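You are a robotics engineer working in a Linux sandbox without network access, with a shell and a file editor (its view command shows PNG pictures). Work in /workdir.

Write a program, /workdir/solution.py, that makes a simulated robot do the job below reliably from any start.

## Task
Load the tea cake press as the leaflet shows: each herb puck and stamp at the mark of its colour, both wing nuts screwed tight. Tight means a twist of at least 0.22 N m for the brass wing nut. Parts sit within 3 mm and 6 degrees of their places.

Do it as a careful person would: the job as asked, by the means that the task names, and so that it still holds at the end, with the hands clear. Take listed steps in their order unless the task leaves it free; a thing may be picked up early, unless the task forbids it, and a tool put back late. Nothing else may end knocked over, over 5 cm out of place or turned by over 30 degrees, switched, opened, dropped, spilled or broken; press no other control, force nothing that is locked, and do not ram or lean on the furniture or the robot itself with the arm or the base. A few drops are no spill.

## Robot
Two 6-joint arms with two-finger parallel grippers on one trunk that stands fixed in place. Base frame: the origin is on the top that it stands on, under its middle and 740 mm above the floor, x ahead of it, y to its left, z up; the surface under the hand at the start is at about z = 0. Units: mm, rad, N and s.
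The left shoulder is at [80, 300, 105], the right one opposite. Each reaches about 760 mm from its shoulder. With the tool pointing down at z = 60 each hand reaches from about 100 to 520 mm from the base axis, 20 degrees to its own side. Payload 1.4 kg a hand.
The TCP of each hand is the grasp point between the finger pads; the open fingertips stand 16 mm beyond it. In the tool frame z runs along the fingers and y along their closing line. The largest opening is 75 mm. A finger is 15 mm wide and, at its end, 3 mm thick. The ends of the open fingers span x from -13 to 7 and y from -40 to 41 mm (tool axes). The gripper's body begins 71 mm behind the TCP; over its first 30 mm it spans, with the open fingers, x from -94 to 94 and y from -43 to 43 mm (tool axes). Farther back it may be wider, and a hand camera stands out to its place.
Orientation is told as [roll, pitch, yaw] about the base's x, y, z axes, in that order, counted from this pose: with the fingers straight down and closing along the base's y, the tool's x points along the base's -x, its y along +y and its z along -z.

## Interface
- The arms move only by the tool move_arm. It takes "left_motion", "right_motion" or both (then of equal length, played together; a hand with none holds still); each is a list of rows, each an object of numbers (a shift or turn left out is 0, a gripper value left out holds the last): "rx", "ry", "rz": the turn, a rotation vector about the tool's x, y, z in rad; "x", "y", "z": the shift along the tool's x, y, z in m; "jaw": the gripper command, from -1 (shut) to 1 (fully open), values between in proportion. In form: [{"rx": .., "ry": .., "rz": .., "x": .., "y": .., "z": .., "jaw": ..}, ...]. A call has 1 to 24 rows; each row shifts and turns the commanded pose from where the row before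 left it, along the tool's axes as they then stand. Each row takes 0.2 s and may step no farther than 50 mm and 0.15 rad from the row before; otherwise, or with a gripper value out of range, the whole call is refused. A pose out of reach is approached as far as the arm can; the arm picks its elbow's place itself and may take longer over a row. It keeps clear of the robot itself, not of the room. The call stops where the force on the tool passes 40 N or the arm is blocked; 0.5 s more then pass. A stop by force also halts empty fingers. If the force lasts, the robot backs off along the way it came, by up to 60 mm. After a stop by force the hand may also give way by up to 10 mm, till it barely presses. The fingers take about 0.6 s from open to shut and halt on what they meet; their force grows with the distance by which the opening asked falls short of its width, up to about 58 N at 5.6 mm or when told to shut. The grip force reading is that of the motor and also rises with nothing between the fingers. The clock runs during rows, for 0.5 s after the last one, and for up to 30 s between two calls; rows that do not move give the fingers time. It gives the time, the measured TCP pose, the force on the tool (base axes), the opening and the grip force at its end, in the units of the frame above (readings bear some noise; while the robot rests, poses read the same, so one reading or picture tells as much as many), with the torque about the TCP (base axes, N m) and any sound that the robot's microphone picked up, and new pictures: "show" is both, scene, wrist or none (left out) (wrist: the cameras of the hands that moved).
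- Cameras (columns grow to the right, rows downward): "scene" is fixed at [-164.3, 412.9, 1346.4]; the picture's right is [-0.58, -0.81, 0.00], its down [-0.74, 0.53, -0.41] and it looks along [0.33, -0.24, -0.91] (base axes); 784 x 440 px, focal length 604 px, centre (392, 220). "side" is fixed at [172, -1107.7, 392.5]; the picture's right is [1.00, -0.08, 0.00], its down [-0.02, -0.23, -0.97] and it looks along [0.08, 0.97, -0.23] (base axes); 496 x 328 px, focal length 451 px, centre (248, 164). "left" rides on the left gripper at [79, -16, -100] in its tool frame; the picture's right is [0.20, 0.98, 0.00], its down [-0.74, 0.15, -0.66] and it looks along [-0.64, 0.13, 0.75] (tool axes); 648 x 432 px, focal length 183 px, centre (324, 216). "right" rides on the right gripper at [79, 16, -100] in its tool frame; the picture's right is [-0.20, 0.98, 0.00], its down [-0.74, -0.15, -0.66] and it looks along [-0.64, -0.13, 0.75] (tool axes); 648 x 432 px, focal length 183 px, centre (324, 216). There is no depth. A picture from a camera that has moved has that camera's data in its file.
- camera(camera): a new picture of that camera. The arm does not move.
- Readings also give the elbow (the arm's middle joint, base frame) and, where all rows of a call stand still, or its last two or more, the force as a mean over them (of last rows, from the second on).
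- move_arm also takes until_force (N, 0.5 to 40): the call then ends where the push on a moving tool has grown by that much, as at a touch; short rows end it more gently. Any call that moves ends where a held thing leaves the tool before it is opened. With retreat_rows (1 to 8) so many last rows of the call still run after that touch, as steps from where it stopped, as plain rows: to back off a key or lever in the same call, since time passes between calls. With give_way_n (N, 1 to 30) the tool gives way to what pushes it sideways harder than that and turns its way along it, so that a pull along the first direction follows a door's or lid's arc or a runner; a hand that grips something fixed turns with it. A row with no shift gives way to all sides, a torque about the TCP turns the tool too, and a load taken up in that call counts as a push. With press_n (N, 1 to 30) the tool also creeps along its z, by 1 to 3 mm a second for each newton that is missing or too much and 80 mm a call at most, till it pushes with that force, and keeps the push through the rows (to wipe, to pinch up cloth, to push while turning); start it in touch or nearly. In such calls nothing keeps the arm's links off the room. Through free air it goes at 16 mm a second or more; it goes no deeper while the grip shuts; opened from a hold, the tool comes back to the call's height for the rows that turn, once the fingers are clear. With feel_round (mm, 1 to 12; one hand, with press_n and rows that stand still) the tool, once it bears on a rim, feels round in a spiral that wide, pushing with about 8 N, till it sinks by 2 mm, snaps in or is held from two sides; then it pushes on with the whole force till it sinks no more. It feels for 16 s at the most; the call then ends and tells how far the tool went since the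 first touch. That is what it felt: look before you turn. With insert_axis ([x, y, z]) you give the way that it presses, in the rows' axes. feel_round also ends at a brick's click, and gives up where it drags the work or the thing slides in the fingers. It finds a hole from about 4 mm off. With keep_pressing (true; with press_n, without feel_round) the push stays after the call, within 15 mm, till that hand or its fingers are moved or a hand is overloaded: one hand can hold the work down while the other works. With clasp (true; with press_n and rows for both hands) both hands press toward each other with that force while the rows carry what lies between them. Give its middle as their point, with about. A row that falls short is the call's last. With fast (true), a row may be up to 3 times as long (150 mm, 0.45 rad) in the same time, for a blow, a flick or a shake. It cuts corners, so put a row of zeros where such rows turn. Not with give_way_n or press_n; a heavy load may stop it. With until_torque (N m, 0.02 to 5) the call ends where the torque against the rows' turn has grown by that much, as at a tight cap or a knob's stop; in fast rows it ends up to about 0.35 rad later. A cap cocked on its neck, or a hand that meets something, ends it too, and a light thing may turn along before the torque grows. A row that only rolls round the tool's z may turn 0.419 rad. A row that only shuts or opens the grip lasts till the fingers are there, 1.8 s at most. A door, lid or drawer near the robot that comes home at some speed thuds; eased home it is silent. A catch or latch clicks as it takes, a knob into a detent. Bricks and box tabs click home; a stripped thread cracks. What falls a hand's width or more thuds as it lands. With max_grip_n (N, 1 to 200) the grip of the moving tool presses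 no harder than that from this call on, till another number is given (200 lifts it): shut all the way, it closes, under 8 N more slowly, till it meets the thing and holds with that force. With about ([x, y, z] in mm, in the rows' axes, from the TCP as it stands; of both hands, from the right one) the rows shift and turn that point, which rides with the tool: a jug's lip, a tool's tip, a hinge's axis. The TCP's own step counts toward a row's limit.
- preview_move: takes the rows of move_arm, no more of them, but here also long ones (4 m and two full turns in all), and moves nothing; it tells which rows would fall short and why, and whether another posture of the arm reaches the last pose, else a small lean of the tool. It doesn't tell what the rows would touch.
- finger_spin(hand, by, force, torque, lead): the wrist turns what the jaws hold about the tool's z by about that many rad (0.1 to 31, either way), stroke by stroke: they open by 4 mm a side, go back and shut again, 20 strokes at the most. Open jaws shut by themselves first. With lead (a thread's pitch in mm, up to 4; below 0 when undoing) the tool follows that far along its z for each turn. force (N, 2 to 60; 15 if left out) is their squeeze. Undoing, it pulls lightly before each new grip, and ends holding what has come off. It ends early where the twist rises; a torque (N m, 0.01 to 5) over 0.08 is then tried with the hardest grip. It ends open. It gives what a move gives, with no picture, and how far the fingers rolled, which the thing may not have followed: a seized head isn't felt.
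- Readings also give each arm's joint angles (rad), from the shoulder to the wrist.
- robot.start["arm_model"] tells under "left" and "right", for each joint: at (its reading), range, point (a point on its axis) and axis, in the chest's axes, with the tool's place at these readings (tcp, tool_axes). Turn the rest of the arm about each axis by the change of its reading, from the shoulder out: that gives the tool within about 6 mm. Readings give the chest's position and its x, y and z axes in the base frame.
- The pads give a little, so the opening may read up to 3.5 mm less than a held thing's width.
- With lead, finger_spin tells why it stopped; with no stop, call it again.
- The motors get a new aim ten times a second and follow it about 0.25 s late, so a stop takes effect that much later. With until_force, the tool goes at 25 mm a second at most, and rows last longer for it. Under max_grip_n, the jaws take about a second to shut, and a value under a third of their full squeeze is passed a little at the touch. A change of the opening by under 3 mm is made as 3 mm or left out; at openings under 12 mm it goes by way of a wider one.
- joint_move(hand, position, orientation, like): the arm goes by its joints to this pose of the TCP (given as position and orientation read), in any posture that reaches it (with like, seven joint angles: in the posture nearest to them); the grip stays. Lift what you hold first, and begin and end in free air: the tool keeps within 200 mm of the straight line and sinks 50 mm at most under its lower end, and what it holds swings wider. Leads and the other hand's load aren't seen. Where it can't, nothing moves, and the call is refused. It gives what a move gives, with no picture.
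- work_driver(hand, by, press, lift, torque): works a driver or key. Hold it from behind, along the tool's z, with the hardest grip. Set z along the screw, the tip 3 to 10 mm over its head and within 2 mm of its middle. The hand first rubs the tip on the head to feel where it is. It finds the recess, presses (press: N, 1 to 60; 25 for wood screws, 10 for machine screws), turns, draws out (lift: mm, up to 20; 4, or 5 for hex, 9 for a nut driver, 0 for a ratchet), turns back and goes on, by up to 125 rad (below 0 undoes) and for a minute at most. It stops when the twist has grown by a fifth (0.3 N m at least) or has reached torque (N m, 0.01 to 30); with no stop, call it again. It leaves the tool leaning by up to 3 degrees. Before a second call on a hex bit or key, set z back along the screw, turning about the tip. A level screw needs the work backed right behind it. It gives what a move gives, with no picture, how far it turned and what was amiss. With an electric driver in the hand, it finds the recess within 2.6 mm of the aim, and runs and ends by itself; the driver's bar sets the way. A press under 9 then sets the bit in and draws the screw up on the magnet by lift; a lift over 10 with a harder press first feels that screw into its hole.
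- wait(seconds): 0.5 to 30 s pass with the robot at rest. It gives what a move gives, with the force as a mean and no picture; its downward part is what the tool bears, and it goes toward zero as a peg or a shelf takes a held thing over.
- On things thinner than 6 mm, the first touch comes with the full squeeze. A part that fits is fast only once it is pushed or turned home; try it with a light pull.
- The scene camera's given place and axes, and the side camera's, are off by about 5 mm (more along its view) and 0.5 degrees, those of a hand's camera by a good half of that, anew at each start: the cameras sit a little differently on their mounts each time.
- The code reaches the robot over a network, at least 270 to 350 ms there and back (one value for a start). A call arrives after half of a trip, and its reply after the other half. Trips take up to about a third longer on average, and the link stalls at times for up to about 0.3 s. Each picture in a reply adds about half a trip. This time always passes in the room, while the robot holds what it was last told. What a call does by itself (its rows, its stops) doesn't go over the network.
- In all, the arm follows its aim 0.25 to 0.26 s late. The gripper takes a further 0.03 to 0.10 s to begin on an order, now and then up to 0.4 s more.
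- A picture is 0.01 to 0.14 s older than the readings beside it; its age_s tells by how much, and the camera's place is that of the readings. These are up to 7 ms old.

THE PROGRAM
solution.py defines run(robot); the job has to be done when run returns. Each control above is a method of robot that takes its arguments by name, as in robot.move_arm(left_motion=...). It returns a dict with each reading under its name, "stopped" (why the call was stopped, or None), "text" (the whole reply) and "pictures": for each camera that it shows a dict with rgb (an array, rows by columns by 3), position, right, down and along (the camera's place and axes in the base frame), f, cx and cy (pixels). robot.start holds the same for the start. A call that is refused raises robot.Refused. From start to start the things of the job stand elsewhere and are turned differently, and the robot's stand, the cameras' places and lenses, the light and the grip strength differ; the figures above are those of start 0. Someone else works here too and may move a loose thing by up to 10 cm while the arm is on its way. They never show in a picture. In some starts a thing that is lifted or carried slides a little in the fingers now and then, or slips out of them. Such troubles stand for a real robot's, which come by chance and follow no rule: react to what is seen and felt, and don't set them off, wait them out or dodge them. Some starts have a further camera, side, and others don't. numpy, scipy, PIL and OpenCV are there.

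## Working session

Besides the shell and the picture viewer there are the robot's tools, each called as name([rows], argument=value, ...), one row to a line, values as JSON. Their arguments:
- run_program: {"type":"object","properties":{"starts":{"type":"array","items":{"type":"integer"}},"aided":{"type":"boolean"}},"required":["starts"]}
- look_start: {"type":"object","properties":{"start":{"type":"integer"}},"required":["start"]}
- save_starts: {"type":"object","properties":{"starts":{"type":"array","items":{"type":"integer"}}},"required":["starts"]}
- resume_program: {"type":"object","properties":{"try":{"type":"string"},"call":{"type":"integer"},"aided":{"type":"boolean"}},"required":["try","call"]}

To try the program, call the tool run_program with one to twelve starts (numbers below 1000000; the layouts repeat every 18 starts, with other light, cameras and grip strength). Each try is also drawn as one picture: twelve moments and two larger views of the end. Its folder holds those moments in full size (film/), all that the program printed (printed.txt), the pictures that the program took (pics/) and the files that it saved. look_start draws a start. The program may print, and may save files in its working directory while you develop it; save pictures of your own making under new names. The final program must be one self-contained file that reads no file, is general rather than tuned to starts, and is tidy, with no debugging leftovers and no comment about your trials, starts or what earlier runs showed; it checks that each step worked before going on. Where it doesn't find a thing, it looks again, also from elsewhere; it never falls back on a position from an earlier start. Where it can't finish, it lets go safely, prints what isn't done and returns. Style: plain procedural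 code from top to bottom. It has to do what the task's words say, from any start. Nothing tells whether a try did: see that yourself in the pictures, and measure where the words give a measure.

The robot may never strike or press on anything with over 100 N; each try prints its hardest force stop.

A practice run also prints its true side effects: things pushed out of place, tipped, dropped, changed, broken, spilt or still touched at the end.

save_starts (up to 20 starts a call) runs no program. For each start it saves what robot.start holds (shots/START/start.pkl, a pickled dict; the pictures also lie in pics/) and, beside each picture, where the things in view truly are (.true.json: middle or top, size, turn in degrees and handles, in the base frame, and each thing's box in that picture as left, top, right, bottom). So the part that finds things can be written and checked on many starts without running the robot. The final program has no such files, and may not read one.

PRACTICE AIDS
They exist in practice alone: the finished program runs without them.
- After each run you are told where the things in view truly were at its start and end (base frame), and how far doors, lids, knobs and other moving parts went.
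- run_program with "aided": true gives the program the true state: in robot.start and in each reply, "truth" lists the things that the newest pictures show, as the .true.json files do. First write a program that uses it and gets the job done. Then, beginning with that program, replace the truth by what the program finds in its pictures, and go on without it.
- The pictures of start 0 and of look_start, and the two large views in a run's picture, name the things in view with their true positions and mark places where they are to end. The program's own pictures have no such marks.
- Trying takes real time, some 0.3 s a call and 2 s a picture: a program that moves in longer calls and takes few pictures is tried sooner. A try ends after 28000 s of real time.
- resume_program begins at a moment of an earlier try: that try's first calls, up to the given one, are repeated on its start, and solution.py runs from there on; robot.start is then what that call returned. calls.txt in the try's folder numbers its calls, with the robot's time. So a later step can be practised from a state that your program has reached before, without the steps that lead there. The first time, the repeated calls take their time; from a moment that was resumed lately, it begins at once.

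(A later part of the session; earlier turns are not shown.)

```bash
cd /workdir; cat src/c_arms.py src/d_look.py
```

```text
# ---------------------------------------------------------------- the arms and their errors

JOINTS = [0, 1, 3, 4, 5, 6]
OFFSET_SPREAD = np.radians([0.8, 0.8, 0.8, 2.4, 2.4, 2.4])
PLAY_SPREAD = np.radians([0.25, 0.2, 0.25, 0.35, 0.3, 0.3])
STAND_SPREAD = np.array([9, 7, 4, 0.008, 0.008, 0.005])
MOUNT_SPREAD = np.array([2.5, 2.5, 2.5, 0.005, 0.005, 0.005])


def read_pose(reply, hand):
    roll, pitch, yaw = reply[hand + "_orientation"]
    return pose(reply[hand + "_position"], (0, 0, yaw)) @ pose(rotation=(0, pitch, 0)) \
        @ pose(rotation=(roll, 0, 0)) @ FINGERS_DOWN


def make_arm(start, hand, slots):
    """An arm's geometry and state. offsets, play, stand and mount are its slots in the filter."""
    model, chest = start["arm_model"][hand], np.array(start["chest position"])
    points, axes = np.array(model["point"])[JOINTS] + chest, np.array(model["axis"])[JOINTS]
    axes /= norm(axes, axis=1, keepdims=True)
    twists = np.zeros((6, 4, 4))
    twists[:, :3, :3], twists[:, :3, 3] = np.cross(np.eye(3), axes[:, None]), np.cross(points, axes)
    tool = read_pose(start, hand)
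    angles = np.array(start[hand + "_joint angles"])[JOINTS]
    return SimpleNamespace(hand=hand, points=points, axes=axes, twists=twists, at=angles, tool=tool,
                           limits=np.array(model["range"])[JOINTS], foot=pose((*points[0, :2], 0)),
                           camera=inv(tool) @ make_view(start["pictures"][hand]).camera,
                           offsets=slots[0], play=slots[1], stand=slots[2], mount=slots[3],
                           angles=angles, read=tool, gap=start[hand + "_finger_gap"], part=None, grip=None)


def forward(arm, angles):
    """The tool's poses and Jacobians for rows of joint angles."""
    turned = (np.atleast_2d(angles) - arm.at)[:, :, None, None]
    joints = np.eye(4) + np.sin(turned) * arm.twists + (1 - np.cos(turned)) * (arm.twists @ arm.twists)
    frames = [joints[:, 0]]
    for k in range(1, 6):
        frames.append(frames[-1] @ joints[:, k])
    tools, frames = frames[-1] @ arm.tool, np.stack(frames, axis=1)
    axes = (frames[..., :3, :3] @ arm.axes[..., None])[..., 0]
    points = (frames[..., :3, :3] @ arm.points[..., None])[..., 0] + frames[..., :3, 3]
    return tools, np.concatenate([np.cross(axes, tools[:, None, :3, 3] - points), axes], axis=2).transpose(0, 2, 1)


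def bearing(arm, places):
    """The direction from the arm's foot to poses."""
    return np.arctan2(places[..., 1, 3] - arm.foot[1, 3], places[..., 0, 3] - arm.foot[0, 3])


def inverse(arm, tools):
    """Joint angles for tool poses; a pose out of reach gives NaN."""
    tools = np.reshape(tools, (-1, 4, 4))
    angles = np.tile([0.0, 0.2, 1.1, 1.3, 1.57, 0.0], (len(tools), 1))
    angles[:, 0] = -bearing(arm, tools)
    angles[:, 5] = wrap(np.arctan2(-tools[:, 1, 0], -tools[:, 0, 0]) + angles[:, 0])
    scale = np.array([1, 1, 1, 200, 200, 200])[:, None]
    for _ in range(14):
        now, slopes = forward(arm, angles)
        twist = np.cross(now[:, :3, :3], tools[:, :3, :3], axis=1).sum(axis=2) / 2
        misses, slopes = np.c_[tools[:, :3, 3] - now[:, :3, 3], twist][..., None] * scale, slopes * scale
        if np.abs(misses).max() < 0.01:
            break
        across = slopes.transpose(0, 2, 1)
        steps = np.linalg.solve(across @ slopes + 30 * np.eye(6), across @ misses)[..., 0]
        angles += steps * 0.5 / np.maximum(np.abs(steps).max(axis=1, keepdims=True), 0.5)
    return np.where(np.abs(misses).max(axis=1) < 0.5, angles, np.nan)


def make_job(robot):
    """The state of the job. guess and doubt are the mean and the covariance of the Kalman filter:
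    each arm's joint offsets, joint play, stand and camera mount, then x, y and yaw of each landmark."""
    parts = [SimpleNamespace(kind=kind, colour=colour, place=None, lost=True, seated=False)
             for kind, colours in (("ring", [None] * 3), ("puck", COLOURS), ("stamp", COLOURS), ("beam", [None]),
                                   ("collar", [None] * 2), ("nut", [None] * 2)) for colour in colours]
    landmarks = [SimpleNamespace(kind=kind, colour=None, place=None, slot=48 + 3 * i + np.arange(3), missed=0,
                                 sighted=False)
                 for i, kind in enumerate(("bed", "board", "board"))]
    spread = np.r_[np.tile(np.r_[OFFSET_SPREAD, PLAY_SPREAD, STAND_SPREAD, MOUNT_SPREAD], 2), np.ones(9)]
    return SimpleNamespace(robot=robot, reply=robot.start, parts=parts, landmarks=landmarks, bed=landmarks[0],
                           arms=[make_arm(robot.start, *each) for each in zip(HANDS, np.arange(48).reshape(2, 4, 6))],
                           seated={}, marks=np.zeros((3, 3)), guess=np.zeros(len(spread)), doubt=np.diag(spread ** 2))


def joint_error(job, arm):
    return job.guess[arm.offsets] + job.guess[arm.play]


def stand_of(job, arm):
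    return arm.foot @ from_step(job.guess[arm.stand]) @ inv(arm.foot)


def tools_at(job, arm, angles):
    """Where the tool truly is at rows of joint readings, as far as the filter knows."""
    return stand_of(job, arm) @ forward(arm, angles + joint_error(job, arm))[0]


def tool_of(job, arm):
    return tools_at(job, arm, arm.angles)[0]


def angles_for(job, arm, tools):
    """The joint readings that put the tool at true poses, and how far they stay inside their ranges."""
    angles = inverse(arm, inv(stand_of(job, arm)) @ tools) - joint_error(job, arm)
    return angles, np.nan_to_num(np.minimum(angles - arm.limits[:, 0], arm.limits[:, 1] - angles).min(axis=1), nan=-1)


def mount_of(job, arm):
    return arm.camera @ from_step(job.guess[arm.mount])


def note(job, reply):
    """Take in a reply's readings. What is known of a joint's play fades as the joint turns."""
    job.reply = reply
    for arm in job.arms:
        arm.read, arm.gap = read_pose(reply, arm.hand), reply[arm.hand + "_finger_gap"]
        angles = inverse(arm, arm.read)[0]
        if not norm(angles - np.array(reply[arm.hand + "_joint angles"])[JOINTS]) < 0.02:
            angles = np.array(reply[arm.hand + "_joint angles"])[JOINTS]
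        kept = np.ones(len(job.guess))
        kept[arm.play] = np.exp(-np.abs(angles - arm.angles) / 0.3 - 0.05 * (np.abs(angles - arm.angles).max() > 0.001))
        job.guess, job.doubt = kept * job.guess, kept[:, None] * job.doubt * kept
        job.doubt[arm.play, arm.play] += (1 - kept[arm.play] ** 2) * PLAY_SPREAD ** 2
        arm.angles = angles


def carried(place, origin, twists):
    """The steps of a thing, in its own frame, that twists (shift at origin, turn) in the outer frame give it."""
    back = place[:3, :3].T
    return np.vstack([back @ (twists[:3] + np.cross(twists[3:], place[:3, 3] - origin, axis=0)), back @ twists[3:]])


def mount_slopes(job, arm, place):
    """How a thing at this pose (tool frame) seems to step as the filter's values grow."""
    slopes = np.zeros((6, len(job.guess)))
    slopes[:, arm.mount] = -carried(inv(mount_of(job, arm)) @ place, np.zeros(3), np.eye(6))
    return slopes


def landmark_slopes(job, arm, landmark):
    tools, jacobians = forward(arm, arm.angles + joint_error(job, arm))
    place = inv(stand_of(job, arm)) @ landmark.place
    slopes = mount_slopes(job, arm, inv(tools[0]) @ place)
    slopes[:, arm.offsets] = slopes[:, arm.play] = -carried(place, tools[0, :3, 3], jacobians[0])
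    slopes[:, arm.stand] = -carried(landmark.place, arm.foot[:3, 3], np.eye(6))
    slopes[:, landmark.slot] = carried(landmark.place, landmark.place[:3, 3], np.eye(6)[:, [0, 1, 5]])
    return slopes


def learn(job, slopes, spread, fit):
    """Update the filter by a fit that began at its prediction. Parts move along with the nearest landmark."""
    pull, information = job.doubt @ slopes.T, 0.3 * fit.information
    job.guess = job.guess + pull @ np.linalg.solve(spread, fit.step)
    job.doubt = job.doubt - pull @ np.linalg.solve(np.eye(6) + information @ spread, information) @ pull.T
    job.doubt = (job.doubt + job.doubt.T) / 2
    known = [landmark for landmark in job.landmarks if landmark.place is not None]
    riders = [(part, min(known, key=lambda landmark: apart(landmark.place, part.place)))
              for part in job.parts if part.place is not None]
    for landmark in known:
        x, y, yaw = job.guess[landmark.slot]
        change = upright(x, y, 0, yaw) @ inv(landmark.place)
        for thing in [landmark] + [part for part, nearest in riders if nearest is landmark]:
            thing.place = change @ thing.place


def set_landmark(job, landmark, place):
    landmark.place, landmark.missed = upright(*place[:2, 3], 0, heading(place)), 0
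    job.guess[landmark.slot] = *place[:2, 3], heading(place)
    job.doubt[landmark.slot], job.doubt[:, landmark.slot] = 0, 0
    job.doubt[landmark.slot, landmark.slot] = np.square((10, 10, 0.03))


# ---------------------------------------------------------------- keeping track of things

RADIUS = dict(ring=23.0, puck=17.5, stamp=18.0, beam=14.0, collar=11.0, nut=14.0, bed=48.0, board=98.0)
GOOD_FIT = 0.45


def floor_under(job, points):
    """The height of the table, the board or the bed under each point."""
    heights = np.zeros(len(points))
    for landmark in job.landmarks:
        half, top = ((120, 48), BED_TOP) if landmark is job.bed else ((133, 98), BOARD_TOP)
        if landmark.place is not None:
            heights[(np.abs(apply(inv(landmark.place), points)[:, :2]) < half).all(axis=1)] = top
    return heights


def floor_at(job, place):
    return floor_under(job, place[None, :3, 3])[0]


def known_things(job):
    return [part for part in job.parts if not part.lost] + [job.bed] * (job.bed.place is not None)


def in_hand(job, part):
    return any(arm.part is part for arm in job.arms)


def hand_view(job, arm):
    """The hand camera's newest picture, with all that may hide things in it."""
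    view = make_view(job.reply["pictures"][arm.hand])
    aim(job, arm, view)
    return view


def aim(job, arm, view):
    view.camera = tool_of(job, arm) @ mount_of(job, arm)
    view.blocks = []
    for each in job.arms:
        tool = tool_of(job, each)
        view.blocks.append((tool, gripper_solids(round(each.gap)), None))
        if each.part is not None:
            each.part.place = tool @ each.grip
    view.blocks += [(thing.place, SHAPES[thing.kind].solids, thing) for thing in known_things(job)
                    if apart(thing.place, view.camera) < 450]


def shown(view, thing):
    """The share of a thing's outline that should show in a view."""
    place = inv(view.camera) @ thing.place
    points = outline(thing.kind, inv(place)[:3, 3])[0]
    return in_sight(view, apply(place, points), thing).mean() if len(points) else 0.0


def learn_mount(job, arm, view):
    """Find how the camera sits on the hand from the fingertips in its picture."""
    slopes = mount_slopes(job, arm, np.eye(4))
    spread = slopes @ job.doubt @ slopes.T + np.diag(np.square([0.1, 0.1, 0.1, 0.002, 0.002, 0.002]))
    view.blocks = []
    fit = fit_edges(view, lambda eye: fingertip_edges(arm.gap), inv(mount_of(job, arm)), spread)
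    trace("mount", arm.hand, fit.support, fit.step)
    if fit.support > 0.6:
        learn(job, slopes, spread, fit)
    aim(job, arm, view)


def sight_landmark(job, arm, view, landmark):
    """Correct the filter by a landmark's edges. Tells whether the landmark was where it should be."""
    slopes = landmark_slopes(job, arm, landmark)
    spread = slopes @ job.doubt @ slopes.T + np.diag(np.square([0.1, 0.1, 0.1, 0.001, 0.001, 0.0005]))
    guess = inv(view.camera) @ landmark.place
    fit = fit_edges(view, lambda eye: outline(landmark.kind, eye), guess, spread, landmark)
    surprise = fit.step @ np.linalg.solve(spread, fit.step)
    trace("landmark", landmark.kind, fit.support, fit.visible, surprise, fit.step)
    if fit.support < 0.5:
        return False
    learn(job, slopes, spread, fit)
    aim(job, arm, view)
    landmark.sighted = True
    return True


def sight_part(job, view, part):
    """Refit a part that stands somewhere. Tells how good the fit is."""
    fit = fit_thing(view, part.kind, part.colour, part.place, (2.5, 2.5, 1.0, 0.02, 0.02, 0.06), part)
    trace("part", part.kind, part.colour, fit.quality, fit.paint, fit.visible, fit.step)
    if fit.quality > GOOD_FIT:
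        part.place = fit.place
    return fit.quality


def ground_match(job, view, kind, place):
    """How well the ground round a part looks like the table, board or bed that should be there."""
    points = apply(place, along(oblong(128, 24, 0), 10)[0] if kind == "beam" else circle(RADIUS[kind] + 8, 0, 24))
    points[:, 2] = floor_under(job, points)
    eye = apply(inv(place), view.camera[:3, 3])
    points = points[~np.any([hidden(apply(inv(place), points), eye, body, 2) for body in SHAPES[kind].solids], axis=0)]
    seen = apply(inv(view.camera), points)
    clear = in_sight(view, seen, None)
    if clear.sum() < 4:
        return 0.0
    rgb = sample(view.rgb, project(view, seen[clear]))[0]
    wood, coloured = colour_match(rgb, "warm"), colour_match(rgb, "coloured")
    return np.mean(np.where(points[clear, 2] == 0, wood, (1 - wood) * (1 - coloured)))


def fit_candidate(job, view, kind, colour, guess):
    """Fit a part to a spot that the search gave for a part on a board."""
    ray = guess[:3, 3] + (0, 0, SHAPES[kind].top) - view.camera[:3, 3]
    guess = pose(ray * (floor_at(job, guess) - BOARD_TOP) / ray[2]) @ guess
    spread = (3, 3, 1.5, 0.04, 0.04, 0.03 if kind == "beam" else 0.1)
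    fit = fit_thing(view, kind, colour, guess, spread, yaws=np.arange(0, np.pi, 0.15) if kind == "nut" else None)
    fit.ground = ground_match(job, view, kind, fit.place)
    fit.quality *= ramp(fit.ground, 0.4, 0.7) * ramp(fit.visible, 0.4, 0.7)
    if kind == "puck" and fit.quality > GOOD_FIT and fit_thing(view, "stamp", colour, fit.place, spread).quality > fit.quality - 0.1:
        fit.quality = 0.0
    return fit


def overlap(kind, place, thing):
    spot = (inv(thing.place) @ place)[:2, 3]
    if thing.kind in ("beam", "bed"):
        spot[0] = max(abs(spot[0]) - 120 + RADIUS[thing.kind], 0)
    return norm(spot) < 0.8 * (RADIUS[kind] + RADIUS[thing.kind])


def discover(job, view):
    """Search a view for the parts whose places are not known."""
    wanted = [part for part in job.parts if part.lost]
    fits = [(fit_candidate(job, view, kind, colour, guess), kind, colour)
            for kind, colour in dict.fromkeys((part.kind, part.colour) for part in wanted)
            for guess in candidates(view, kind, colour, BOARD_TOP, 3 if colour or kind == "beam" else 8)]
    for fit, kind, colour in sorted(fits, key=lambda entry: -entry[0].quality):
        part = next((part for part in wanted if (part.kind, part.colour) == (kind, colour) and part.lost), None)
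        free = not any(overlap(kind, fit.place, thing) for thing in known_things(job))
        if fit.quality > 0.2:
            trace("candidate", kind, colour, fit.quality, fit.paint, fit.visible, fit.place[:3, 3], free, part is not None, fit.ground)
        if part is not None and free and fit.quality > GOOD_FIT:
            part.place, part.lost = fit.place, False


def discover_landmarks(job, view):
    for kind in ("bed", "board"):
        wanted = [landmark for landmark in job.landmarks if landmark.kind == kind and landmark.place is None]
        guesses = candidates(view, kind, None, 0, 4) if wanted else []
        fits = [fit_thing(view, kind, None, guess, (8, 8, 8, 0.02, 0.02, 0.06)) for guess in guesses]
        for fit in sorted(fits, key=lambda fit: -fit.quality):
            free = all(apart(fit.place, other.place) > 140 for other in job.landmarks if other.place is not None)
            trace("landmark candidate", kind, fit.support, fit.paint, fit.place[:3, 3], free)
            if wanted and free and fit.quality > GOOD_FIT:
                set_landmark(job, wanted.pop(0), fit.place)


def observe(job, arm):
    """Take in the hand camera's newest picture: first the landmarks, then what the hand holds, then the parts."""
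    view = hand_view(job, arm)
    tool = tool_of(job, arm)
    for landmark in sorted((each for each in job.landmarks if each.place is not None), key=lambda each: apart(each.place, tool)):
        if apart(landmark.place, tool) < 230 and shown(view, landmark) > 0.25:
            if sight_landmark(job, arm, view, landmark) and landmark is job.bed:
                read_marks(job, view)
    gone = []
    for part in job.parts:
        if not (part.lost or part.seated or in_hand(job, part)) and apart(part.place, tool) < 130 \
                and shown(view, part) > 0.55 and sight_part(job, view, part) < 0.33:
            part.lost = True
            gone.append(part)
    if gone:
        aim(job, arm, view)
        discover(job, view)
    return view
```

```bash
cd /workdir; cat src/e_move.py src/f_survey.py
```

```text
# ---------------------------------------------------------------- moving

HIGH, LOW = 170.0, 105.0
HAND_CAMERA = slab(45, 45, -165, -78, 65)
FIXTURES = np.vstack([circle(radius, z, 24, x, y) for x, y, radius, top in ((0, 0, 65, 330), (60, 300, 55, 150), (60, -300, 55, 150))
                      for z in range(0, top, 25)])


def obstacles(job, ignore=()):
    """Points on everything that stands in the work area."""
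    held = [arm.part for arm in job.arms]
    return np.vstack([FIXTURES] + [apply(thing.place, SHAPES[thing.kind].hull) for thing in job.parts + [job.bed]
                                   if thing.place is not None and not any(thing is other for other in [*held, *ignore])])


def distance_to(solids, places, points):
    """For each pose of the solids, about how far they stay from the points."""
    nearest = np.full(len(places), 60.0)
    for i, place in enumerate(places):
        local = apply(inv(place), points[np.abs(points[:, :2] - place[:2, 3]).max(axis=1) < 170])
        for body in solids:
            nearest[i] = (local @ body.planes[:, :3].T + body.planes[:, 3]).max(axis=1).min(initial=nearest[i])
    return nearest


def clearance(tools, gap, points):
    return distance_to(gripper_solids(round(gap)) + [HAND_CAMERA], tools, points)


def front_edge(job):
    """The leaflet stands behind the bed and the boards; this is the x up to which the table is free."""
    return max(apply(landmark.place, SHAPES[landmark.kind].hull)[:, 0].max()
               for landmark in job.landmarks if landmark.place is not None)


def overhang(job, tools):
    """How far the hand reaches past the plane in which the leaflet may lean."""
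    corners = np.vstack([body.vertices for body in gripper_solids(50) + [HAND_CAMERA]])
    points = corners @ tools[:, :3, :3].transpose(0, 2, 1) + tools[:, None, :3, 3]
    return (points[..., 0] - 0.3 * points[..., 2]).max(axis=1) - front_edge(job) - 20


def leaned(job, arm, tools):
    """Joint readings for the poses, each leaned outward as little as it takes to be in reach."""
    tools = np.reshape(tools, (-1, 4, 4))
    result = np.full((len(tools), 6), np.nan)
    for lean in np.arange(0, 0.9, 0.04):
        open_ones = np.flatnonzero(np.isnan(result[:, 0]))
        if len(open_ones) == 0:
            return result
        tries = tools[open_ones].copy()
        for tool, direction in zip(tries, bearing(arm, tries)):
            tool[:3, :3] = turn(lean * np.array([np.sin(direction), -np.cos(direction), 0])) @ tool[:3, :3]
        angles, room = angles_for(job, arm, tries)
        result[open_ones[room > 0.015]] = angles[room > 0.015]
    raise Mishap(f"the {arm.hand} arm cannot reach there")


def rows_through(arm, waypoints, stride):
    """Rows that take the arm from where it is through joint readings."""
    rows, before, start = [], arm.read, arm.angles
    for end in waypoints:
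        samples = forward(arm, np.linspace(start, end, 7))[0]
        steps = np.array([to_step(inv(a) @ b) for a, b in zip(samples, samples[1:])])
        count = int(6 * max(norm(steps[:, :3], axis=1).max() / stride, norm(steps[:, 3:], axis=1).max() / 0.14)) + 1
        for after in forward(arm, np.linspace(start, end, count + 1)[1:])[0]:
            step = to_step(inv(before) @ after) / (1000, 1000, 1000, 1, 1, 1)
            rows.append(dict(zip(("x", "y", "z", "rx", "ry", "rz"), step.tolist())))
            before = after
        start = end
    return rows


def lose(job, arm):
    part, arm.part = arm.part, None
    x, y = (tool_of(job, arm) @ arm.grip)[:2, 3]
    part.place, part.lost = upright(x, y, BOARD_TOP, heading(tool_of(job, arm))), True
    raise Mishap(f"the {part.kind} slipped out of the fingers")


def play(job, arm, rows, picture=False, **options):
    """Send rows to an arm. Tells why the arm stopped early, if it did."""
    rows = rows + [{}] * picture
    while rows:
        batch, rows = rows[:24], rows[24:]
        show = "wrist" if picture and not rows else "none"
        note(job, job.robot.move_arm(**{arm.hand + "_motion": batch}, show=show, **options))
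        if arm.part is not None and ("left the tool" in (job.reply["stopped"] or "") or arm.gap < GRIP_WIDTH[arm.part.kind] - 7):
            lose(job, arm)
        if job.reply["stopped"]:
            return job.reply["stopped"]
    return None


def jaw(gap):
    return dict(jaw=float(np.clip(2 * gap / FULL_GAP - 1, -1, 1)))


def line(a, b, spacing=30.0):
    """Poses along the straight way from a to b."""
    step = to_step(inv(a) @ b)
    count = int(max(norm(step[:3]) / spacing, norm(step[3:]) / 0.25)) + 1
    return np.array([a @ from_step(step * (i + 1) / count) for i in range(count)])


def move(job, arm, goal, picture=False, stride=40.0, **options):
    """Go straight to a true pose."""
    rows = rows_through(arm, leaned(job, arm, line(tool_of(job, arm), goal)), stride)
    return play(job, arm, rows, picture, **options)


def crossing(job, arm, start, end, height):
    """Joint readings that swing the hand from over one pose to over another."""
    ends = leaned(job, arm, [lifted(tool, max(height - tool[2, 3], 0)) for tool in (start, end)])
    tools = tools_at(job, arm, np.linspace(*ends, int(np.abs(ends[1] - ends[0]).max() / 0.2) + 2))
    tools[:, 2, 3] = np.linspace(tools[0, 2, 3], tools[-1, 2, 3], len(tools))
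    return leaned(job, arm, tools)


def travel(job, arm, goal, picture=False, gap=None):
    """Rise, swing over at the lowest height that clears everything, and come down to a true pose."""
    make_way(job, arm, goal)
    start, points = tool_of(job, arm), obstacles(job)
    for height in np.linspace(LOW, HIGH, 4) if job.bed.sighted else [HIGH]:
        over = crossing(job, arm, start, goal, height)
        tools = tools_at(job, arm, np.vstack([np.linspace(a, b, 4) for a, b in zip(over, over[1:])]))
        room = clearance(tools, max(arm.gap, gap or 0), points).min()
        if arm.part is not None:
            room = min(room, distance_to(SHAPES[arm.part.kind].solids, tools @ arm.grip, points).min())
        if room > 16:
            break
    rise = leaned(job, arm, line(start, lifted(start, max(height - start[2, 3], 0))))
    fall = leaned(job, arm, line(lifted(goal, max(height - goal[2, 3], 0)), goal))
    rows = rows_through(arm, np.vstack([rise, over[1:], fall]), 32 if arm.part else 45)
    if gap is not None:
        rows[len(rise) - 1].update(jaw(gap))
    stopped = play(job, arm, rows, picture)
    if stopped:
        raise Mishap(f"the {arm.hand} arm was stopped on its way ({stopped})")


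def facing(arm, x, y, z, twist=0.0):
    """The pose with the fingers down at a point, turned away from the arm's foot."""
    return upright(x, y, z, bearing(arm, pose((x, y, z))) + twist) @ FINGERS_DOWN


def park(job, arm):
    goal = facing(arm, 250, 1.15 * arm.foot[1, 3], HIGH)
    if apart(tool_of(job, arm), goal) > 30:
        travel(job, arm, goal)


def make_way(job, arm, goal):
    """Take the other hand aside if this one is going near it."""
    other = job.arms[arm is job.arms[0]]
    if np.sign(arm.foot[1, 3]) * (goal[1, 3] - tool_of(job, other)[1, 3]) < 280:
        park(job, other)


# ---------------------------------------------------------------- the survey

def nearest_arm(job, place):
    return min(job.arms, key=lambda arm: apart(arm.foot, place))


def look_from(job, arm, x, y, twist=0.0):
    """Look down on a point of the table from as high as the hand gets."""
    offset = np.array([x, y]) - arm.foot[:2, 3]
    spot = arm.foot[:2, 3] + offset * np.clip(norm(offset), 175, 340) / norm(offset)
    travel(job, arm, facing(arm, *spot, HIGH, twist), picture=True, gap=FULL_GAP)
    return observe(job, arm)


def find_landmarks(job):
    """Find the bed and the boards in the scene picture; move the arms if they are in the way."""
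    discover_landmarks(job, make_view(job.reply["pictures"]["scene"]))
    for reach, swing in ((175, 0.0), (200, 1.1), (200, -0.5)):
        if all(landmark.place is not None for landmark in job.landmarks):
            return
        for arm in job.arms:
            x, y = arm.foot[:2, 3]
            discover_landmarks(job, look_from(job, arm, x + reach * np.cos(swing), y + reach * np.sin(swing) * np.sign(y)))
        discover_landmarks(job, make_view(job.robot.camera(camera="scene")["pictures"]["scene"]))
    if job.bed.place is None:
        raise Stuck("the press bed was not found")


def survey(job):
    for arm in job.arms:
        learn_mount(job, arm, hand_view(job, arm))
    find_landmarks(job)
    for landmark in job.landmarks[::-1]:
        if landmark.place is not None:
            arm = nearest_arm(job, landmark.place)
            view = look_from(job, arm, *landmark.place[:2, 3])
            learn_mount(job, arm, view)
            discover(job, view)


def search(job, parts):
    """Look from one place after another till one of these parts is found."""
    spots = [(part.place[0, 3] + dx, part.place[1, 3] + dy) for part in parts if part.place is not None
             for dx, dy in ((-30, 0), (-60, 70), (-60, -70))]
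    spots += [(board.place[0, 3] - 50, board.place[1, 3] + dy) for dy in (70, -70)
              for board in job.landmarks[1:] if board.place is not None]
    spots += [(x, y) for x in (170, 320) for y in range(-420, 600, 125)]
    for x, y in spots:
        if not all(part.lost for part in parts):
            return
        discover(job, look_from(job, nearest_arm(job, pose((x, y, 0))), x, y))
    if all(part.lost for part in parts):
        raise Stuck(f"the {parts[0].kind} was not found")
```

```bash
cd /workdir; cat src/g_grasp.py src/h_insert.py devrun.py dev.py
```

```text
# ---------------------------------------------------------------- picking up

TIP_HEIGHT = dict(ring=17.0, puck=7.0, stamp=20.0, beam=3.5, collar=3.5, nut=3.5)
SQUEEZE = dict(ring=35, puck=6, stamp=40, beam=58, collar=40, nut=40)
PAD = 10.0
PITCHES = (0.0, -0.12, -0.24, -0.36, 0.12)
ALL_ROUND = np.radians(np.arange(0, 360, 10))


def grasp(kind, pitch):
    """The tool's pose in the frame of a part that it holds."""
    return pose((0, 0, TIP_HEIGHT[kind] + TIP - PAD), (0, pitch, 0)) @ FINGERS_DOWN @ pose((0, 0, -PAD))


def best_turn(job, arm, place, hold, yaws, gap, rise, ignore):
    """The handiest turn of a hold about a pose's axis, and what speaks against it.
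    The hand has to rise this far from there without leaning."""
    tools = np.array([place @ upright(0, 0, 0, yaw) @ hold for yaw in yaws])
    angles, room = angles_for(job, arm, tools)
    room = np.minimum(room, angles_for(job, arm, lifted(tools, rise))[1])
    costs, fine = np.full(len(tools), np.inf), room > 0.04
    if fine.any():
        space = clearance(tools[fine], gap, obstacles(job, ignore))
        costs[fine] = (2 * ramp(room[fine], 0.25, 0.04) ** 2 + 4 * ramp(space, 12, 0) ** 2 + 3 * np.maximum(1.5 - space, 0)
                       + 0.1 * np.maximum(overhang(job, tools[fine]), 0) + 0.3 * np.abs(angles[fine, 5]))
    return yaws[costs.argmin()], costs.min()


def plan_pick(job, arm, part, goal, entry):
    """The cheapest (cost, hold, opening) that picks a part up and also suits the pose where it is to go."""
    plans = []
    for pitch in PITCHES:
        hold = grasp(part.kind, pitch)
        yaws = (0.0, np.pi) if part.kind in ("beam", "nut") else ALL_ROUND
        yaw, cost, gap = min(((*best_turn(job, arm, part.place, hold, yaws, GRIP_WIDTH[part.kind] + margin, 25, [part]),
                               GRIP_WIDTH[part.kind] + margin) for margin in (18, 9)), key=lambda each: each[1] - 0.05 * each[2])
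        if np.isfinite(cost):
            cost += best_turn(job, arm, goal, hold, place_turns(part), GRIP_WIDTH[part.kind] + 7, entry + 8, [part])[1]
        plans.append((cost + 3 * abs(pitch), upright(0, 0, 0, yaw) @ hold, gap))
    return min(plans, key=lambda plan: plan[0])


def place_turns(part):
    return (0.0, np.pi) if part.kind == "beam" else ALL_ROUND


def settle(job, arm, goal, tolerance):
    """Go to a pose, and go again while the readings say that friction left the hand short of it."""
    for _ in range(4):
        stopped = move(job, arm, goal, stride=15)
        if stopped or norm((inv(goal) @ tool_of(job, arm))[:3, 3]) < tolerance:
            return stopped
    return None


def squared_grip(grip):
    """A part's pose in the tool's frame once the pads have centred and squared it."""
    return pose((grip[0, 3], 0, grip[2, 3]), (0, np.arctan2(grip[0, 2], grip[2, 2]), 0))


def sight_held(job, arm, view):
    """Refit the part in the hand, which may have slid. Tells whether it is still there."""
    part, tool = arm.part, tool_of(job, arm)
    fits = [fit_thing(view, part.kind, part.colour, tool @ arm.grip, spread, part)
            for spread in ((0.8, 0.4, 0.6, 0.008, 0.015, 0.015), (4, 0.6, 4, 0.015, 0.12, 0.02))]
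    fit = fits[int(fits[1].quality > fits[0].quality + 0.08)]
    trace("held", part.kind, fits[0].quality, fits[1].quality, fit.paint, fit.visible, fit.step, fits[1].step)
    if fit.quality > 0.3:
        part.place, arm.grip = fit.place, inv(tool) @ fit.place
    return fit.quality > 0.3


def pick(job, arm, part, hold, gap):
    """Pick a part up, looking again on the way down."""
    above, planned = HEIGHT[part.kind] - TIP_HEIGHT[part.kind], part.place
    tool = planned @ hold
    for go, height in ((partial(travel, gap=gap), 24), (move, 4)):
        go(job, arm, lifted(tool, above + height), picture=True)
        observe(job, arm)
        if part.lost or apart(part.place, planned) > 12:
            raise Mishap(f"the {part.kind} is not where it was")
        tool, planned = part.place @ inv(planned) @ tool, part.place
    settle(job, arm, tool, 1.2)
    play(job, arm, [jaw(0)], max_grip_n=SQUEEZE[part.kind])
    trace("gripped", part.kind, arm.gap, to_step(inv(tool) @ tool_of(job, arm)))
    if abs(arm.gap - GRIP_WIDTH[part.kind] + 1) > 4:
        play(job, arm, [jaw(gap)])
        raise Mishap(f"the fingers missed the {part.kind}")
    arm.part, arm.grip = part, squared_grip(inv(tool_of(job, arm)) @ part.place)
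    move(job, arm, lifted(tool_of(job, arm), 20), stride=12)


def let_go(job, arm, margin=7.0):
    part, arm.part = arm.part, None
    part.place = tool_of(job, arm) @ arm.grip
    play(job, arm, [jaw(GRIP_WIDTH[part.kind] + margin)])


def look_at_work(job, arm):
    """Take in the newest picture while a part is in the hand."""
    view = observe(job, arm)
    if not sight_held(job, arm, view):
        trace("held part not seen")
    return view


def free_spots(job, part, arms):
    """Level, open places for a part that these arms all reach, the best first."""
    grid = np.array([(x, y, 0) for x in range(110, 420, 12) for y in range(-480, 600, 12)], float)
    reach = np.max([norm(grid - arm.foot[:3, 3], axis=1) for arm in arms], axis=0)
    grid, reach = grid[reach < 430], reach[reach < 430]
    floors = np.array([floor_under(job, grid + offset) for offset in circle(RADIUS[part.kind] + 14, 0, 12)])
    points = obstacles(job, [part])
    room = np.array([(norm(points[:, :2] - spot[:2], axis=1) - 50 * ramp(points[:, 2], 50, 110)).min() for spot in grid])
    scores = (np.minimum(room, 60) - 0.3 * np.maximum(reach - 340, 0) - 0.5 * np.maximum(grid[:, 0] + 70 - front_edge(job), 0)
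              - 0.03 * norm(grid - part.place[:3, 3], axis=1))
    level = (np.ptp(floors, axis=0) == 0) & (floors[0] < BED_TOP) & (room > RADIUS[part.kind] + 12)
    return [upright(*grid[i, :2], floors[0, i]) for i in np.argsort(-scores) if level[i]]


def set_down(job, arm, spot):
    """Stand the held part on a free spot."""
    part = arm.part
    yaw, _ = best_turn(job, arm, spot, inv(arm.grip), ALL_ROUND, GRIP_WIDTH[part.kind] + 12, 25, [part])
    spot = spot @ upright(0, 0, 0, yaw)
    travel(job, arm, lifted(spot, 12) @ inv(arm.grip), picture=True)
    look_at_work(job, arm)
    move(job, arm, lifted(spot, -1) @ inv(arm.grip), stride=6)
    let_go(job, arm, 12)
    part.place = upright(*part.place[:2, 3], spot[2, 3], heading(part.place))
    move(job, arm, lifted(tool_of(job, arm), 30), stride=20)


def fetch(job, part, goal, entry):
    """Get a part into a hand that reaches its goal, if need be by way of a spot that both hands reach."""
    worker = nearest_arm(job, goal)
    plans = [(plan_pick(job, arm, part, goal, entry), arm) for arm in job.arms]
    plan, arm = min(plans, key=lambda each: each[0][0] + 2 * (each[1] is not worker))
    trace("plans", [round(each[0][0], 1) for each in plans])
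    giver = nearest_arm(job, part.place)
    if plan[0] > 7 and giver is not worker:
        for spot in free_spots(job, part, job.arms)[:12:3]:
            first = plan_pick(job, giver, part, spot, 10)
            second = plan_pick(job, worker, SimpleNamespace(kind=part.kind, place=spot), goal, entry)
            trace("relay", spot[:3, 3], first[0], second[0])
            if max(first[0], second[0]) < plan[0]:
                pick(job, giver, part, *first[1:])
                set_down(job, giver, spot)
                plan, arm = plan_pick(job, worker, part, goal, entry), worker
                break
    if not np.isfinite(plan[0]):
        raise Stuck(f"the {part.kind} lies where it cannot be gripped")
    pick(job, arm, part, *plan[1:])
    return arm


# ---------------------------------------------------------------- putting a part in its place

def goal_of(job, kind, index):
    """Where a part belongs, and from how far above that it has to be slid on."""
    x = POSTS_X[index] if kind in ("collar", "nut") else 0.0 if kind == "beam" else SEATS_X[index]
    foot, entry = dict(ring=(20, 26), puck=(26, 54), stamp=(42, 54), beam=(80, 119), collar=(94, 119), nut=(108, 119))[kind]
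    goal = job.bed.place @ pose((x, 0, foot))
    if kind in ("puck", "stamp"):
        goal[:2, 3] = job.seated["ring", index].place[:2, 3]
    return goal, entry - foot


def choose_part(job, kind, colour):
    """A free part of this kind; it is searched for if none is known."""
    parts = [part for part in job.parts if (part.kind, part.colour) == (kind, colour) and not part.seated]
    search(job, parts)
    return next(part for part in parts if not part.lost)


def read_marks(job, view):
    """Add what this view shows of the colours of the bed's three marks."""
    for seat in range(3):
        seen = apply(inv(view.camera) @ job.bed.place, mark_points(seat))
        seen = seen[in_sight(view, seen, job.bed)]
        if len(seen):
            job.marks[seat] += [colour_match(sample(view.rgb, project(view, seen)), colour).sum() for colour in COLOURS]


def mark_colour(job, seat):
    return COLOURS[max(permutations(range(3)), key=lambda order: job.marks[range(3), order].sum())[seat]]
import sys,os,pickle,time,traceback,copy,cv2,numpy as np
sys.path.insert(0,'/workdir')
import sol,dev
class Proxy:
    def __init__(s,robot,n0=0):
        s.r=robot; s.start=robot.start; s.Refused=robot.Refused; s.n=n0; s.log=[]; s.t=open('trace.txt','w'); s.pics=0; s.job=None; s.t0=time.time(); s.keep(robot.start,'start',{})
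    def keep(s,r,name,k):
        r=dict(r); r['pictures']={c:dict(p,rgb=cv2.imencode('.png',p['rgb'])[1]) for c,p in r.get('pictures',{}).items()}; r['call']=(s.n,name,k); s.pics+=len(r['pictures'])
        if s.job is not None: r['job']=s.freeze()
        s.log.append(r)
    def freeze(s):
        j=copy.copy(s.job); j.robot=None; j.reply={k:v for k,v in j.reply.items() if k!='pictures'}; return pickle.dumps(j)
    def trace(s,*w): s.t.write('%d '%s.n+' '.join(map(dev.fmt,w))+'\n'); s.t.flush()
    def __getattr__(s,name):
        f=getattr(s.r,name)
        def call(**k):
            r=f(**k); s.n+=1; s.keep(r,name,k)
            h='left' if 'left_motion' in k else 'right' if 'right_motion' in k else k.get('hand')
            if h and h+'_position' in r:
                s.trace('>',name,h,len(k.get(h+'_motion',[])),{a:b for a,b in k.items() if a not in(h+'_motion','show','hand')} or '',np.array(r[h+'_position']),'F',np.array(r[h+'_wrist_force']),'Mz',r[h+'_moment'][2],'gap',r[h+'_finger_gap'],r[h+'_grasp_force'],r['stopped'] or '',*[l for l in r['text'].split('\n') if 'reach' in l or 'ound' in l or 'eard' in l])
            return r
        return call
def main(robot,body):
    res=open('/workdir/resume.txt').read().split() if robot.start['clock']>0 else None
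    p=Proxy(robot,int(res[1]) if res else 0); sol.trace=p.trace
    if res:
        L=pickle.load(open(f'/workdir/runs/{res[0]}/log.pkl','rb'))
        job=pickle.loads([r for r in L if r['call'][0]==p.n+1][0]['job']); job.robot=p; job.reply=robot.start; del L
    else: job=sol.make_job(p)
    p.job=job
    try: body(job)
    except Exception: traceback.print_exc(limit=-3,file=sys.stdout)
    finally:
        p.log.append(dict(call=(p.n+1,'end',{}),job=p.freeze(),pictures={}))
        pickle.dump(p.log,open('log.pkl','wb')); print('calls',p.n,'pics',p.pics,'real %.0f s'%(time.time()-p.t0),'clock',job.reply.get('clock'))
import pickle,cv2,numpy as np
np.set_printoptions(precision=2,suppress=True,linewidth=170)
def loadlog(p):
    L=pickle.load(open(p,'rb'))
    for r in L:
        for q in r.get('pictures',{}).values():
            if q['rgb'].ndim<3: q['rgb']=cv2.imdecode(q['rgb'],1)
    return L
def fmt(w):
    if isinstance(w,(float,np.floating)): return '%.2f'%w
    if isinstance(w,np.ndarray):
        if w.shape==(6,): return '['+' '.join('%.1f'%x for x in w[:3])+' | '+' '.join('%.1f'%np.degrees(x) for x in w[3:])+']'
        return '['+' '.join('%.1f'%x for x in w.ravel())+']'
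    return str(w)
def show(*w): print(' '.join(map(fmt,w)))
COL=dict(hawthorn='red',chrysanthemum='yellow',mint='green',red='red',yellow='yellow',green='green')
def tt(t):
    import sol
    k=t['name'].split()[-1]
    return k,COL.get(t['name'].split()[0]) if k in('puck','stamp') else None,sol.upright(*t['centre'][:2],max(0,t['foot_top_z'][0]),np.radians(t['yaw']))
def overlay(job,view,rgb,z=2):
    import sol
    im=cv2.resize(rgb[:,:,::-1],None,fx=z,fy=z,interpolation=cv2.INTER_CUBIC)
    for t in job.parts+job.landmarks:
        if t.place is None: continue
        pl=np.linalg.inv(view.camera)@t.place
        P=sol.outline(t.kind,np.linalg.inv(pl)[:3,3])[0]
        if not len(P): continue
        P=sol.apply(pl,P); P=P[sol.in_sight(view,P,t)]
        for u in (sol.project(view,P)+.5)*z-.5: cv2.circle(im,(int(u[0]*16),int(u[1]*16)),12,(255,0,255),-1,cv2.LINE_AA,4)
    return im
```

```bash
cd /workdir; grep -v "candidate\| part \| landmark " runs/008_start1/trace.txt | grep "STEP\|ERR\|TRUTH\|SEATED\|held\|MISHAP\|plan\|put" | cut -c1-170 | sed -n 45,200p; ls runs/008_start1
```

```text
41 ERR [0.4 -0.0 8.3 | -0.1 -0.1 0.3]
41 TRUTH [54.1 -0.5 26.0] 1 [317.0, 130.0] -160.00
42 held ring 0.05 0.00 0.29 0.56 [-0.9 0.1 0.5 | -0.0 -0.2 -0.1] [-0.5 -0.2 1.5 | 0.3 -5.0 -0.1]
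42 ERR [0.3 -0.5 0.5 | -0.0 0.2 -0.1]
42 TRUTH [54.1 -0.5 18.0] 0 [317.0, 130.0] -160.00
44 SEATED 0.61
44 TRUTH [54.1 -0.5 18.0] 0 [317.0, 130.0] -160.00
44 STEP puck 0
44 plans [np.float64(13.8), np.float64(inf)]
49 put 30.00 13.80
51 held puck 0.52 0.53 0.90 0.58 [0.0 0.3 -0.3 | -0.1 0.1 -0.0] [0.9 0.5 -1.4 | -0.0 1.1 -0.1]
51 ERR [0.3 -1.9 42.6 | -0.4 0.2 -0.1]
51 TRUTH [-54.2 -2.6 69.0] 1 [317.0, 130.0] -160.00
52 held puck 0.64 0.50 0.89 0.56 [0.2 -0.1 -0.2 | -0.0 0.2 -0.1] [-9.8 -2.0 10.4 | 0.4 -6.7 -0.1]
52 ERR [0.4 -0.4 32.7 | 0.1 0.4 -0.1]
52 TRUTH [-55.7 -1.0 59.0] 1 [317.0, 130.0] -160.00
53 held puck 0.17 0.17 0.89 0.24 [-0.1 0.0 -0.1 | 0.0 -0.0 -0.0] [0.2 0.1 -0.4 | -0.0 -2.3 0.0]
53 ERR [0.9 0.4 21.7 | 0.2 0.1 -0.2]
53 TRUTH [-55.4 -0.1 48.0] 2 [317.0, 130.0] -160.00
55 SEATED 0.00
55 TRUTH [-55.0 0.9 24.0] 0 [317.0, 130.0] -160.00
55 STEP puck 1
55 plans [np.float64(13.4), np.float64(inf)]
62 put 180.00 13.30
63 held puck 0.57 0.61 0.92 0.56 [0.2 0.3 -0.3 | -0.1 0.1 -0.0] [1.0 0.5 -1.2 | -0.2 -2.0 -0.0]
63 ERR [-0.4 1.9 44.1 | -0.0 0.1 -0.2]
63 TRUTH [0.3 -2.2 68.0] 2 [317.0, 130.0] -160.00
64 held puck 0.66 0.71 0.92 0.56 [0.0 0.1 -0.1 | 0.0 -0.1 0.0] [1.9 0.2 -2.0 | -0.1 -5.6 -0.0]
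64 ERR [0.3 0.8 32.5 | 0.0 0.1 -0.0]
64 TRUTH [-0.3 -0.9 57.0] 2 [317.0, 130.0] -160.00
65 held puck 0.67 0.57 0.92 0.56 [0.1 0.0 -0.2 | -0.0 -0.1 0.0] [-8.9 -1.8 7.9 | 0.3 -1.6 -0.0]
65 ERR [0.6 -0.3 30.9 | 0.1 -0.1 0.0]
65 TRUTH [0.0 0.0 56.0] 2 [317.0, 130.0] -160.00
66 held puck 0.71 0.44 0.92 0.56 [0.1 -0.0 -0.1 | -0.0 -0.2 0.0] [-5.5 -0.4 -1.1 | 0.3 3.1 -0.0]
66 ERR [0.8 -0.3 30.7 | 0.1 -0.2 0.1]
66 TRUTH [0.0 0.0 56.0] 2 [317.0, 130.0] -160.00
67 held puck 0.69 0.15 0.92 0.56 [0.1 0.1 -0.4 | 0.0 0.0 -0.0] [0.7 -0.3 -2.5 | 0.0 3.2 -0.0]
67 ERR [-0.5 0.1 29.8 | 0.2 -0.2 0.0]
67 TRUTH [0.9 -0.3 55.0] 2 [317.0, 130.0] -160.00
68 held puck 0.27 0.27 0.92 0.24 [0.1 0.2 0.1 | -0.0 -0.1 0.0] [0.6 0.1 -0.4 | -0.1 -4.0 0.0]
68 ERR [-0.7 0.3 21.6 | -0.3 0.0 0.1]
68 TRUTH [0.9 -0.3 47.0] 2 [317.0, 130.0] -160.00
70 SEATED 0.00
70 TRUTH [0.0 0.0 24.0] 0 [317.0, 130.0] -160.00
70 STEP puck 2
70 plans [np.float64(12.9), np.float64(inf)]
75 put 180.00 12.92
76 held puck 0.35 0.38 0.84 0.51 [0.0 0.1 -0.2 | -0.0 0.0 -0.0] [0.7 0.4 -1.0 | -0.1 -1.7 -0.1]
76 ERR [-0.7 1.3 43.8 | 0.2 0.2 -0.1]
76 TRUTH [56.0 -1.2 70.0] 1 [317.0, 130.0] -160.00
77 held puck 0.46 0.35 0.84 0.42 [-0.0 0.3 -0.1 | -0.1 -0.0 0.0] [-9.4 -1.8 10.0 | 0.4 -6.8 -0.0]
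77 ERR [0.3 0.1 33.5 | -0.3 -0.1 -0.1]
77 TRUTH [55.4 0.1 60.0] 1 [317.0, 130.0] -160.00
78 held puck 0.23 0.26 0.80 0.27 [-0.2 0.2 -0.1 | -0.0 -0.1 0.0] [0.2 0.2 -0.4 | -0.1 -4.7 0.0]
78 ERR [0.4 -0.0 21.5 | -0.2 -0.0 0.1]
78 TRUTH [55.4 0.1 48.0] 1 [317.0, 130.0] -160.00
80 SEATED 0.00
80 TRUTH [55.4 0.1 24.0] 0 [317.0, 130.0] -160.00
80 STEP stamp 0
80 plans [np.float64(2.0), np.float64(inf)]
87 put 140.00 0.62
88 held stamp 0.10 0.11 0.35 0.63 [0.9 0.0 1.2 | -0.1 -1.0 0.1] [1.3 0.0 1.3 | -0.2 -1.6 0.3]
88 ERR [-1.1 0.2 28.0 | 0.1 0.1 -0.1]
88 TRUTH [-54.4 -0.4 69.0] 3 [317.0, 130.0] -160.00
89 held stamp 0.08 0.09 0.33 0.63 [1.1 0.1 1.2 | -0.1 -1.0 0.1] [1.2 0.0 1.3 | -0.3 -1.5 0.2]
89 ERR [-0.9 -0.2 17.6 | 0.0 -0.0 -0.1]
89 TRUTH [-54.4 -0.4 59.0] 3 [317.0, 130.0] -160.00
90 held stamp 0.09 0.07 0.34 0.62 [1.2 0.1 1.1 | -0.1 -1.1 0.1] [-12.6 -1.3 7.0 | 0.9 3.1 0.0]
90 ERR [-0.1 -0.3 15.1 | 0.0 -0.0 -0.1]
90 TRUTH [-55.0 0.9 56.0] 2 [317.0, 130.0] -160.00
91 held stamp 0.05 0.05 0.32 0.35 [0.8 0.0 1.2 | -0.1 -0.7 0.0] [0.9 0.1 1.1 | -0.2 -1.0 0.0]
91 ERR [-0.2 0.5 -1.4 | -0.4 -0.1 0.1]
91 TRUTH [-55.4 -0.1 40.0] 3 [317.0, 130.0] -160.00
93 SEATED 0.70
93 TRUTH [-55.4 -0.1 40.0] 0 [317.0, 130.0] -160.00
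93 STEP stamp 1
93 plans [np.float64(inf), np.float64(1.9)]
98 put 230.00 1.02
100 held stamp 0.61 0.69 0.81 0.59 [0.8 -0.2 -0.2 | 0.0 0.8 -0.0] [-0.5 0.0 -0.1 | 0.7 6.1 -0.0]
100 ERR [-0.7 -6.6 24.8 | 0.1 1.2 -0.4]
100 TRUTH [-3.8 1.4 62.0] 6 [317.0, 130.0] -160.00
101 held stamp 0.60 0.60 0.78 0.57 [0.3 -0.0 -0.2 | 0.1 0.0 -0.0] [-1.2 0.2 -0.0 | 0.6 5.3 0.0]
101 ERR [-0.0 -2.5 15.1 | 0.3 0.3 0.1]
101 TRUTH [-0.7 -1.9 53.0] 5 [317.0, 130.0] -160.00
102 held stamp 0.58 0.66 0.77 0.58 [-1.5 0.3 0.2 | 0.7 5.2 0.0] [-1.5 0.3 0.2 | 0.7 5.2 0.0]
102 ERR [-1.9 1.1 15.0 | 1.1 5.1 0.2]
102 TRUTH [2.1 -2.9 53.0] 4 [317.0, 130.0] -160.00
103 held stamp 0.67 0.67 0.72 0.58 [-0.0 -0.0 0.0 | 0.0 0.1 -0.1] [-0.0 -0.0 -0.0 | 0.1 0.1 -0.1]
103 ERR [-0.2 -0.0 15.3 | 0.0 0.5 -0.2]
103 TRUTH [1.8 -3.8 54.0] 2 [317.0, 130.0] -160.00
104 held stamp 0.38 0.47 0.73 0.34 [0.7 -0.4 -0.2 | 0.0 -0.6 -0.0] [0.7 -0.4 -0.2 | 0.0 -0.6 -0.0]
104 ERR [0.0 -2.8 0.6 | -0.3 -0.9 -0.2]
104 TRUTH [0.6 -1.3 39.0] 2 [317.0, 130.0] -160.00
106 SEATED 0.65
106 TRUTH [-0.3 -0.9 40.0] 0 [317.0, 130.0] -160.00
106 STEP stamp 2
106 plans [np.float64(1.0), np.float64(1.8)]
112 put 120.00 0.44
114 held stamp 0.60 0.60 0.98 0.62 [-0.2 -0.0 0.1 | 0.1 -0.1 0.0] [-0.3 -0.0 0.2 | 0.1 -0.2 0.1]
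114 ERR [3.3 1.2 28.9 | 0.3 -0.7 -0.3]
114 TRUTH [51.0 2.7 69.0] 2 [317.0, 130.0] -160.00
115 held stamp 0.66 0.46 0.98 0.62 [-0.1 -0.1 0.1 | -0.1 0.0 -0.0] [-8.3 -1.7 6.1 | -0.5 5.2 0.0]
115 ERR [0.0 -0.1 16.9 | -0.1 -0.0 -0.2]
115 TRUTH [53.5 0.8 56.0] 3 [317.0, 130.0] -160.00
116 held stamp 0.55 0.00 0.98 0.38 [0.3 0.1 -0.1 | -0.0 -0.4 -0.0] [-19.5 -2.3 16.2 | 0.9 11.2 -0.1]
116 ERR [-0.1 -0.0 -0.7 | -0.1 -0.5 0.0]
116 TRUTH [53.1 -0.2 39.0] 3 [317.0, 130.0] -160.00
118 SEATED 0.56
118 TRUTH [55.0 -0.9 40.0] 0 [317.0, 130.0] -160.00
118 STEP beam 0
118 plans [np.float64(3.0), np.float64(inf)]
123 put 180.00 2.65
124 held beam 0.78 0.84 0.92 0.51 [-0.3 0.7 -0.6 | 0.5 -1.0 -0.3] [0.1 -0.2 1.1 | -2.2 0.4 0.1]
124 ERR [-0.9 -0.6 52.8 | 0.8 -1.1 -0.2]
124 TRUTH [0.7 1.9 133.0] 1 [317.0, 130.0] -160.00
125 held beam 0.79 0.77 0.91 0.51 [-0.0 0.1 -0.1 | 0.5 -0.0 0.0] [0.3 -0.4 1.1 | -0.3 0.9 0.3]
125 ERR [0.4 1.0 43.6 | 0.6 -0.2 -0.1]
125 TRUTH [-0.9 0.3 122.0] 2 [317.0, 130.0] -160.00
126 held beam 0.80 0.81 0.91 0.51 [0.0 0.0 0.1 | 0.4 0.1 0.0] [0.2 -0.2 0.6 | -0.2 0.5 0.1]
126 ERR [-0.3 -0.0 41.9 | 0.4 0.0 0.0]
126 TRUTH [-0.9 0.3 120.0] 2 [317.0, 130.0] -160.00
127 held beam 0.41 0.59 0.88 0.49 [2.2 0.1 0.1 | -0.1 1.4 0.5] [2.2 0.1 0.1 | -0.1 1.4 0.5]
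127 ERR [1.8 0.2 -0.1 | -0.2 1.6 0.3]
127 TRUTH [-0.9 0.3 76.0] 3 [317.0, 130.0] -160.00
129 SEATED 0.62
129 TRUTH [-0.9 0.3 78.0] 0 [317.0, 130.0] -160.00
129 STEP collar 0
129 plans [np.float64(2.9), np.float64(inf)]
137 put 100.00 1.81
138 held collar 0.35 0.35 0.93 0.60 [-0.4 0.0 -0.2 | -0.0 -0.1 0.0] [-0.1 0.1 -0.4 | -0.0 -1.2 0.1]
138 ERR [-3.6 2.3 44.4 | 0.8 -0.3 0.5]
138 TRUTH [-103.5 -3.8 137.0] 2 [317.0, 130.0] -160.00
139 held collar 0.30 0.31 1.00 0.60 [-0.1 0.0 0.0 | 0.0 -0.2 0.0] [0.5 0.1 -0.3 | 0.1 -1.7 -0.0]
139 ERR [-0.5 0.3 32.5 | 0.3 -0.1 0.1]
139 TRUTH [-102.2 -0.1 125.0] 2 [317.0, 130.0] -160.00
140 held collar 0.31 0.29 1.00 0.62 [-0.1 0.1 0.0 | 0.0 -0.2 0.0] [0.6 0.1 -0.4 | -0.0 -2.7 0.0]
140 ERR [0.6 -0.1 27.4 | 0.1 -0.5 0.0]
140 TRUTH [-102.8 1.2 119.0] 1 [317.0, 130.0] -160.00
141 held collar 0.29 0.29 1.00 0.60 [0.0 -0.0 0.1 | 0.0 -0.2 0.0] [0.8 0.1 -0.4 | -0.0 -3.1 0.0]
141 ERR [0.6 0.1 27.4 | -0.2 -0.2 -0.0]
141 TRUTH [-102.8 1.2 120.0] 1 [317.0, 130.0] -160.00
142 held collar 0.29 0.28 1.00 0.60 [0.0 -0.0 0.0 | 0.0 -0.1 0.0] [0.7 0.1 -0.4 | 0.0 -2.8 0.0]
142 ERR [0.7 0.2 27.3 | -0.3 -0.2 -0.0]
142 TRUTH [-102.8 1.2 120.0] 1 [317.0, 130.0] -160.00
143 held collar 0.00 0.00 0.91 0.00 [0.0 0.0 0.0 | 0.0 0.0 0.0] [0.0 0.0 0.0 | 0.0 0.0 0.0]
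143 ERR [-0.4 -0.0 -1.0 | -0.2 0.4 -0.2]
143 TRUTH [-102.2 -0.1 91.0] 1 [317.0, 130.0] -160.00
145 SEATED 0.49
145 TRUTH [-102.2 -0.1 92.0] 0 [317.0, 130.0] -160.00
145 STEP collar 1
145 plans [np.float64(1.6), np.float64(1.6)]
150 put 80.00 0.32
151 held collar 0.40 0.41 1.00 0.62 [0.9 0.0 0.8 | 0.0 -0.0 -0.0] [1.1 0.0 0.8 | 0.0 -0.5 -0.0]
151 ERR [-0.5 1.5 40.8 | 0.8 -0.3 0.2]
151 TRUTH [100.2 -2.4 134.0] 0 [317.0, 130.0] -160.00
152 held collar 0.23 0.16 0.97 0.62 [-0.0 -0.1 0.1 | -0.0 -0.2 0.0] [-1.8 -0.4 2.6 | -0.0 -6.5 0.1]
calls.txt
film
film.png
log.pkl
pics
printed.txt
solution.py
trace.txt
```

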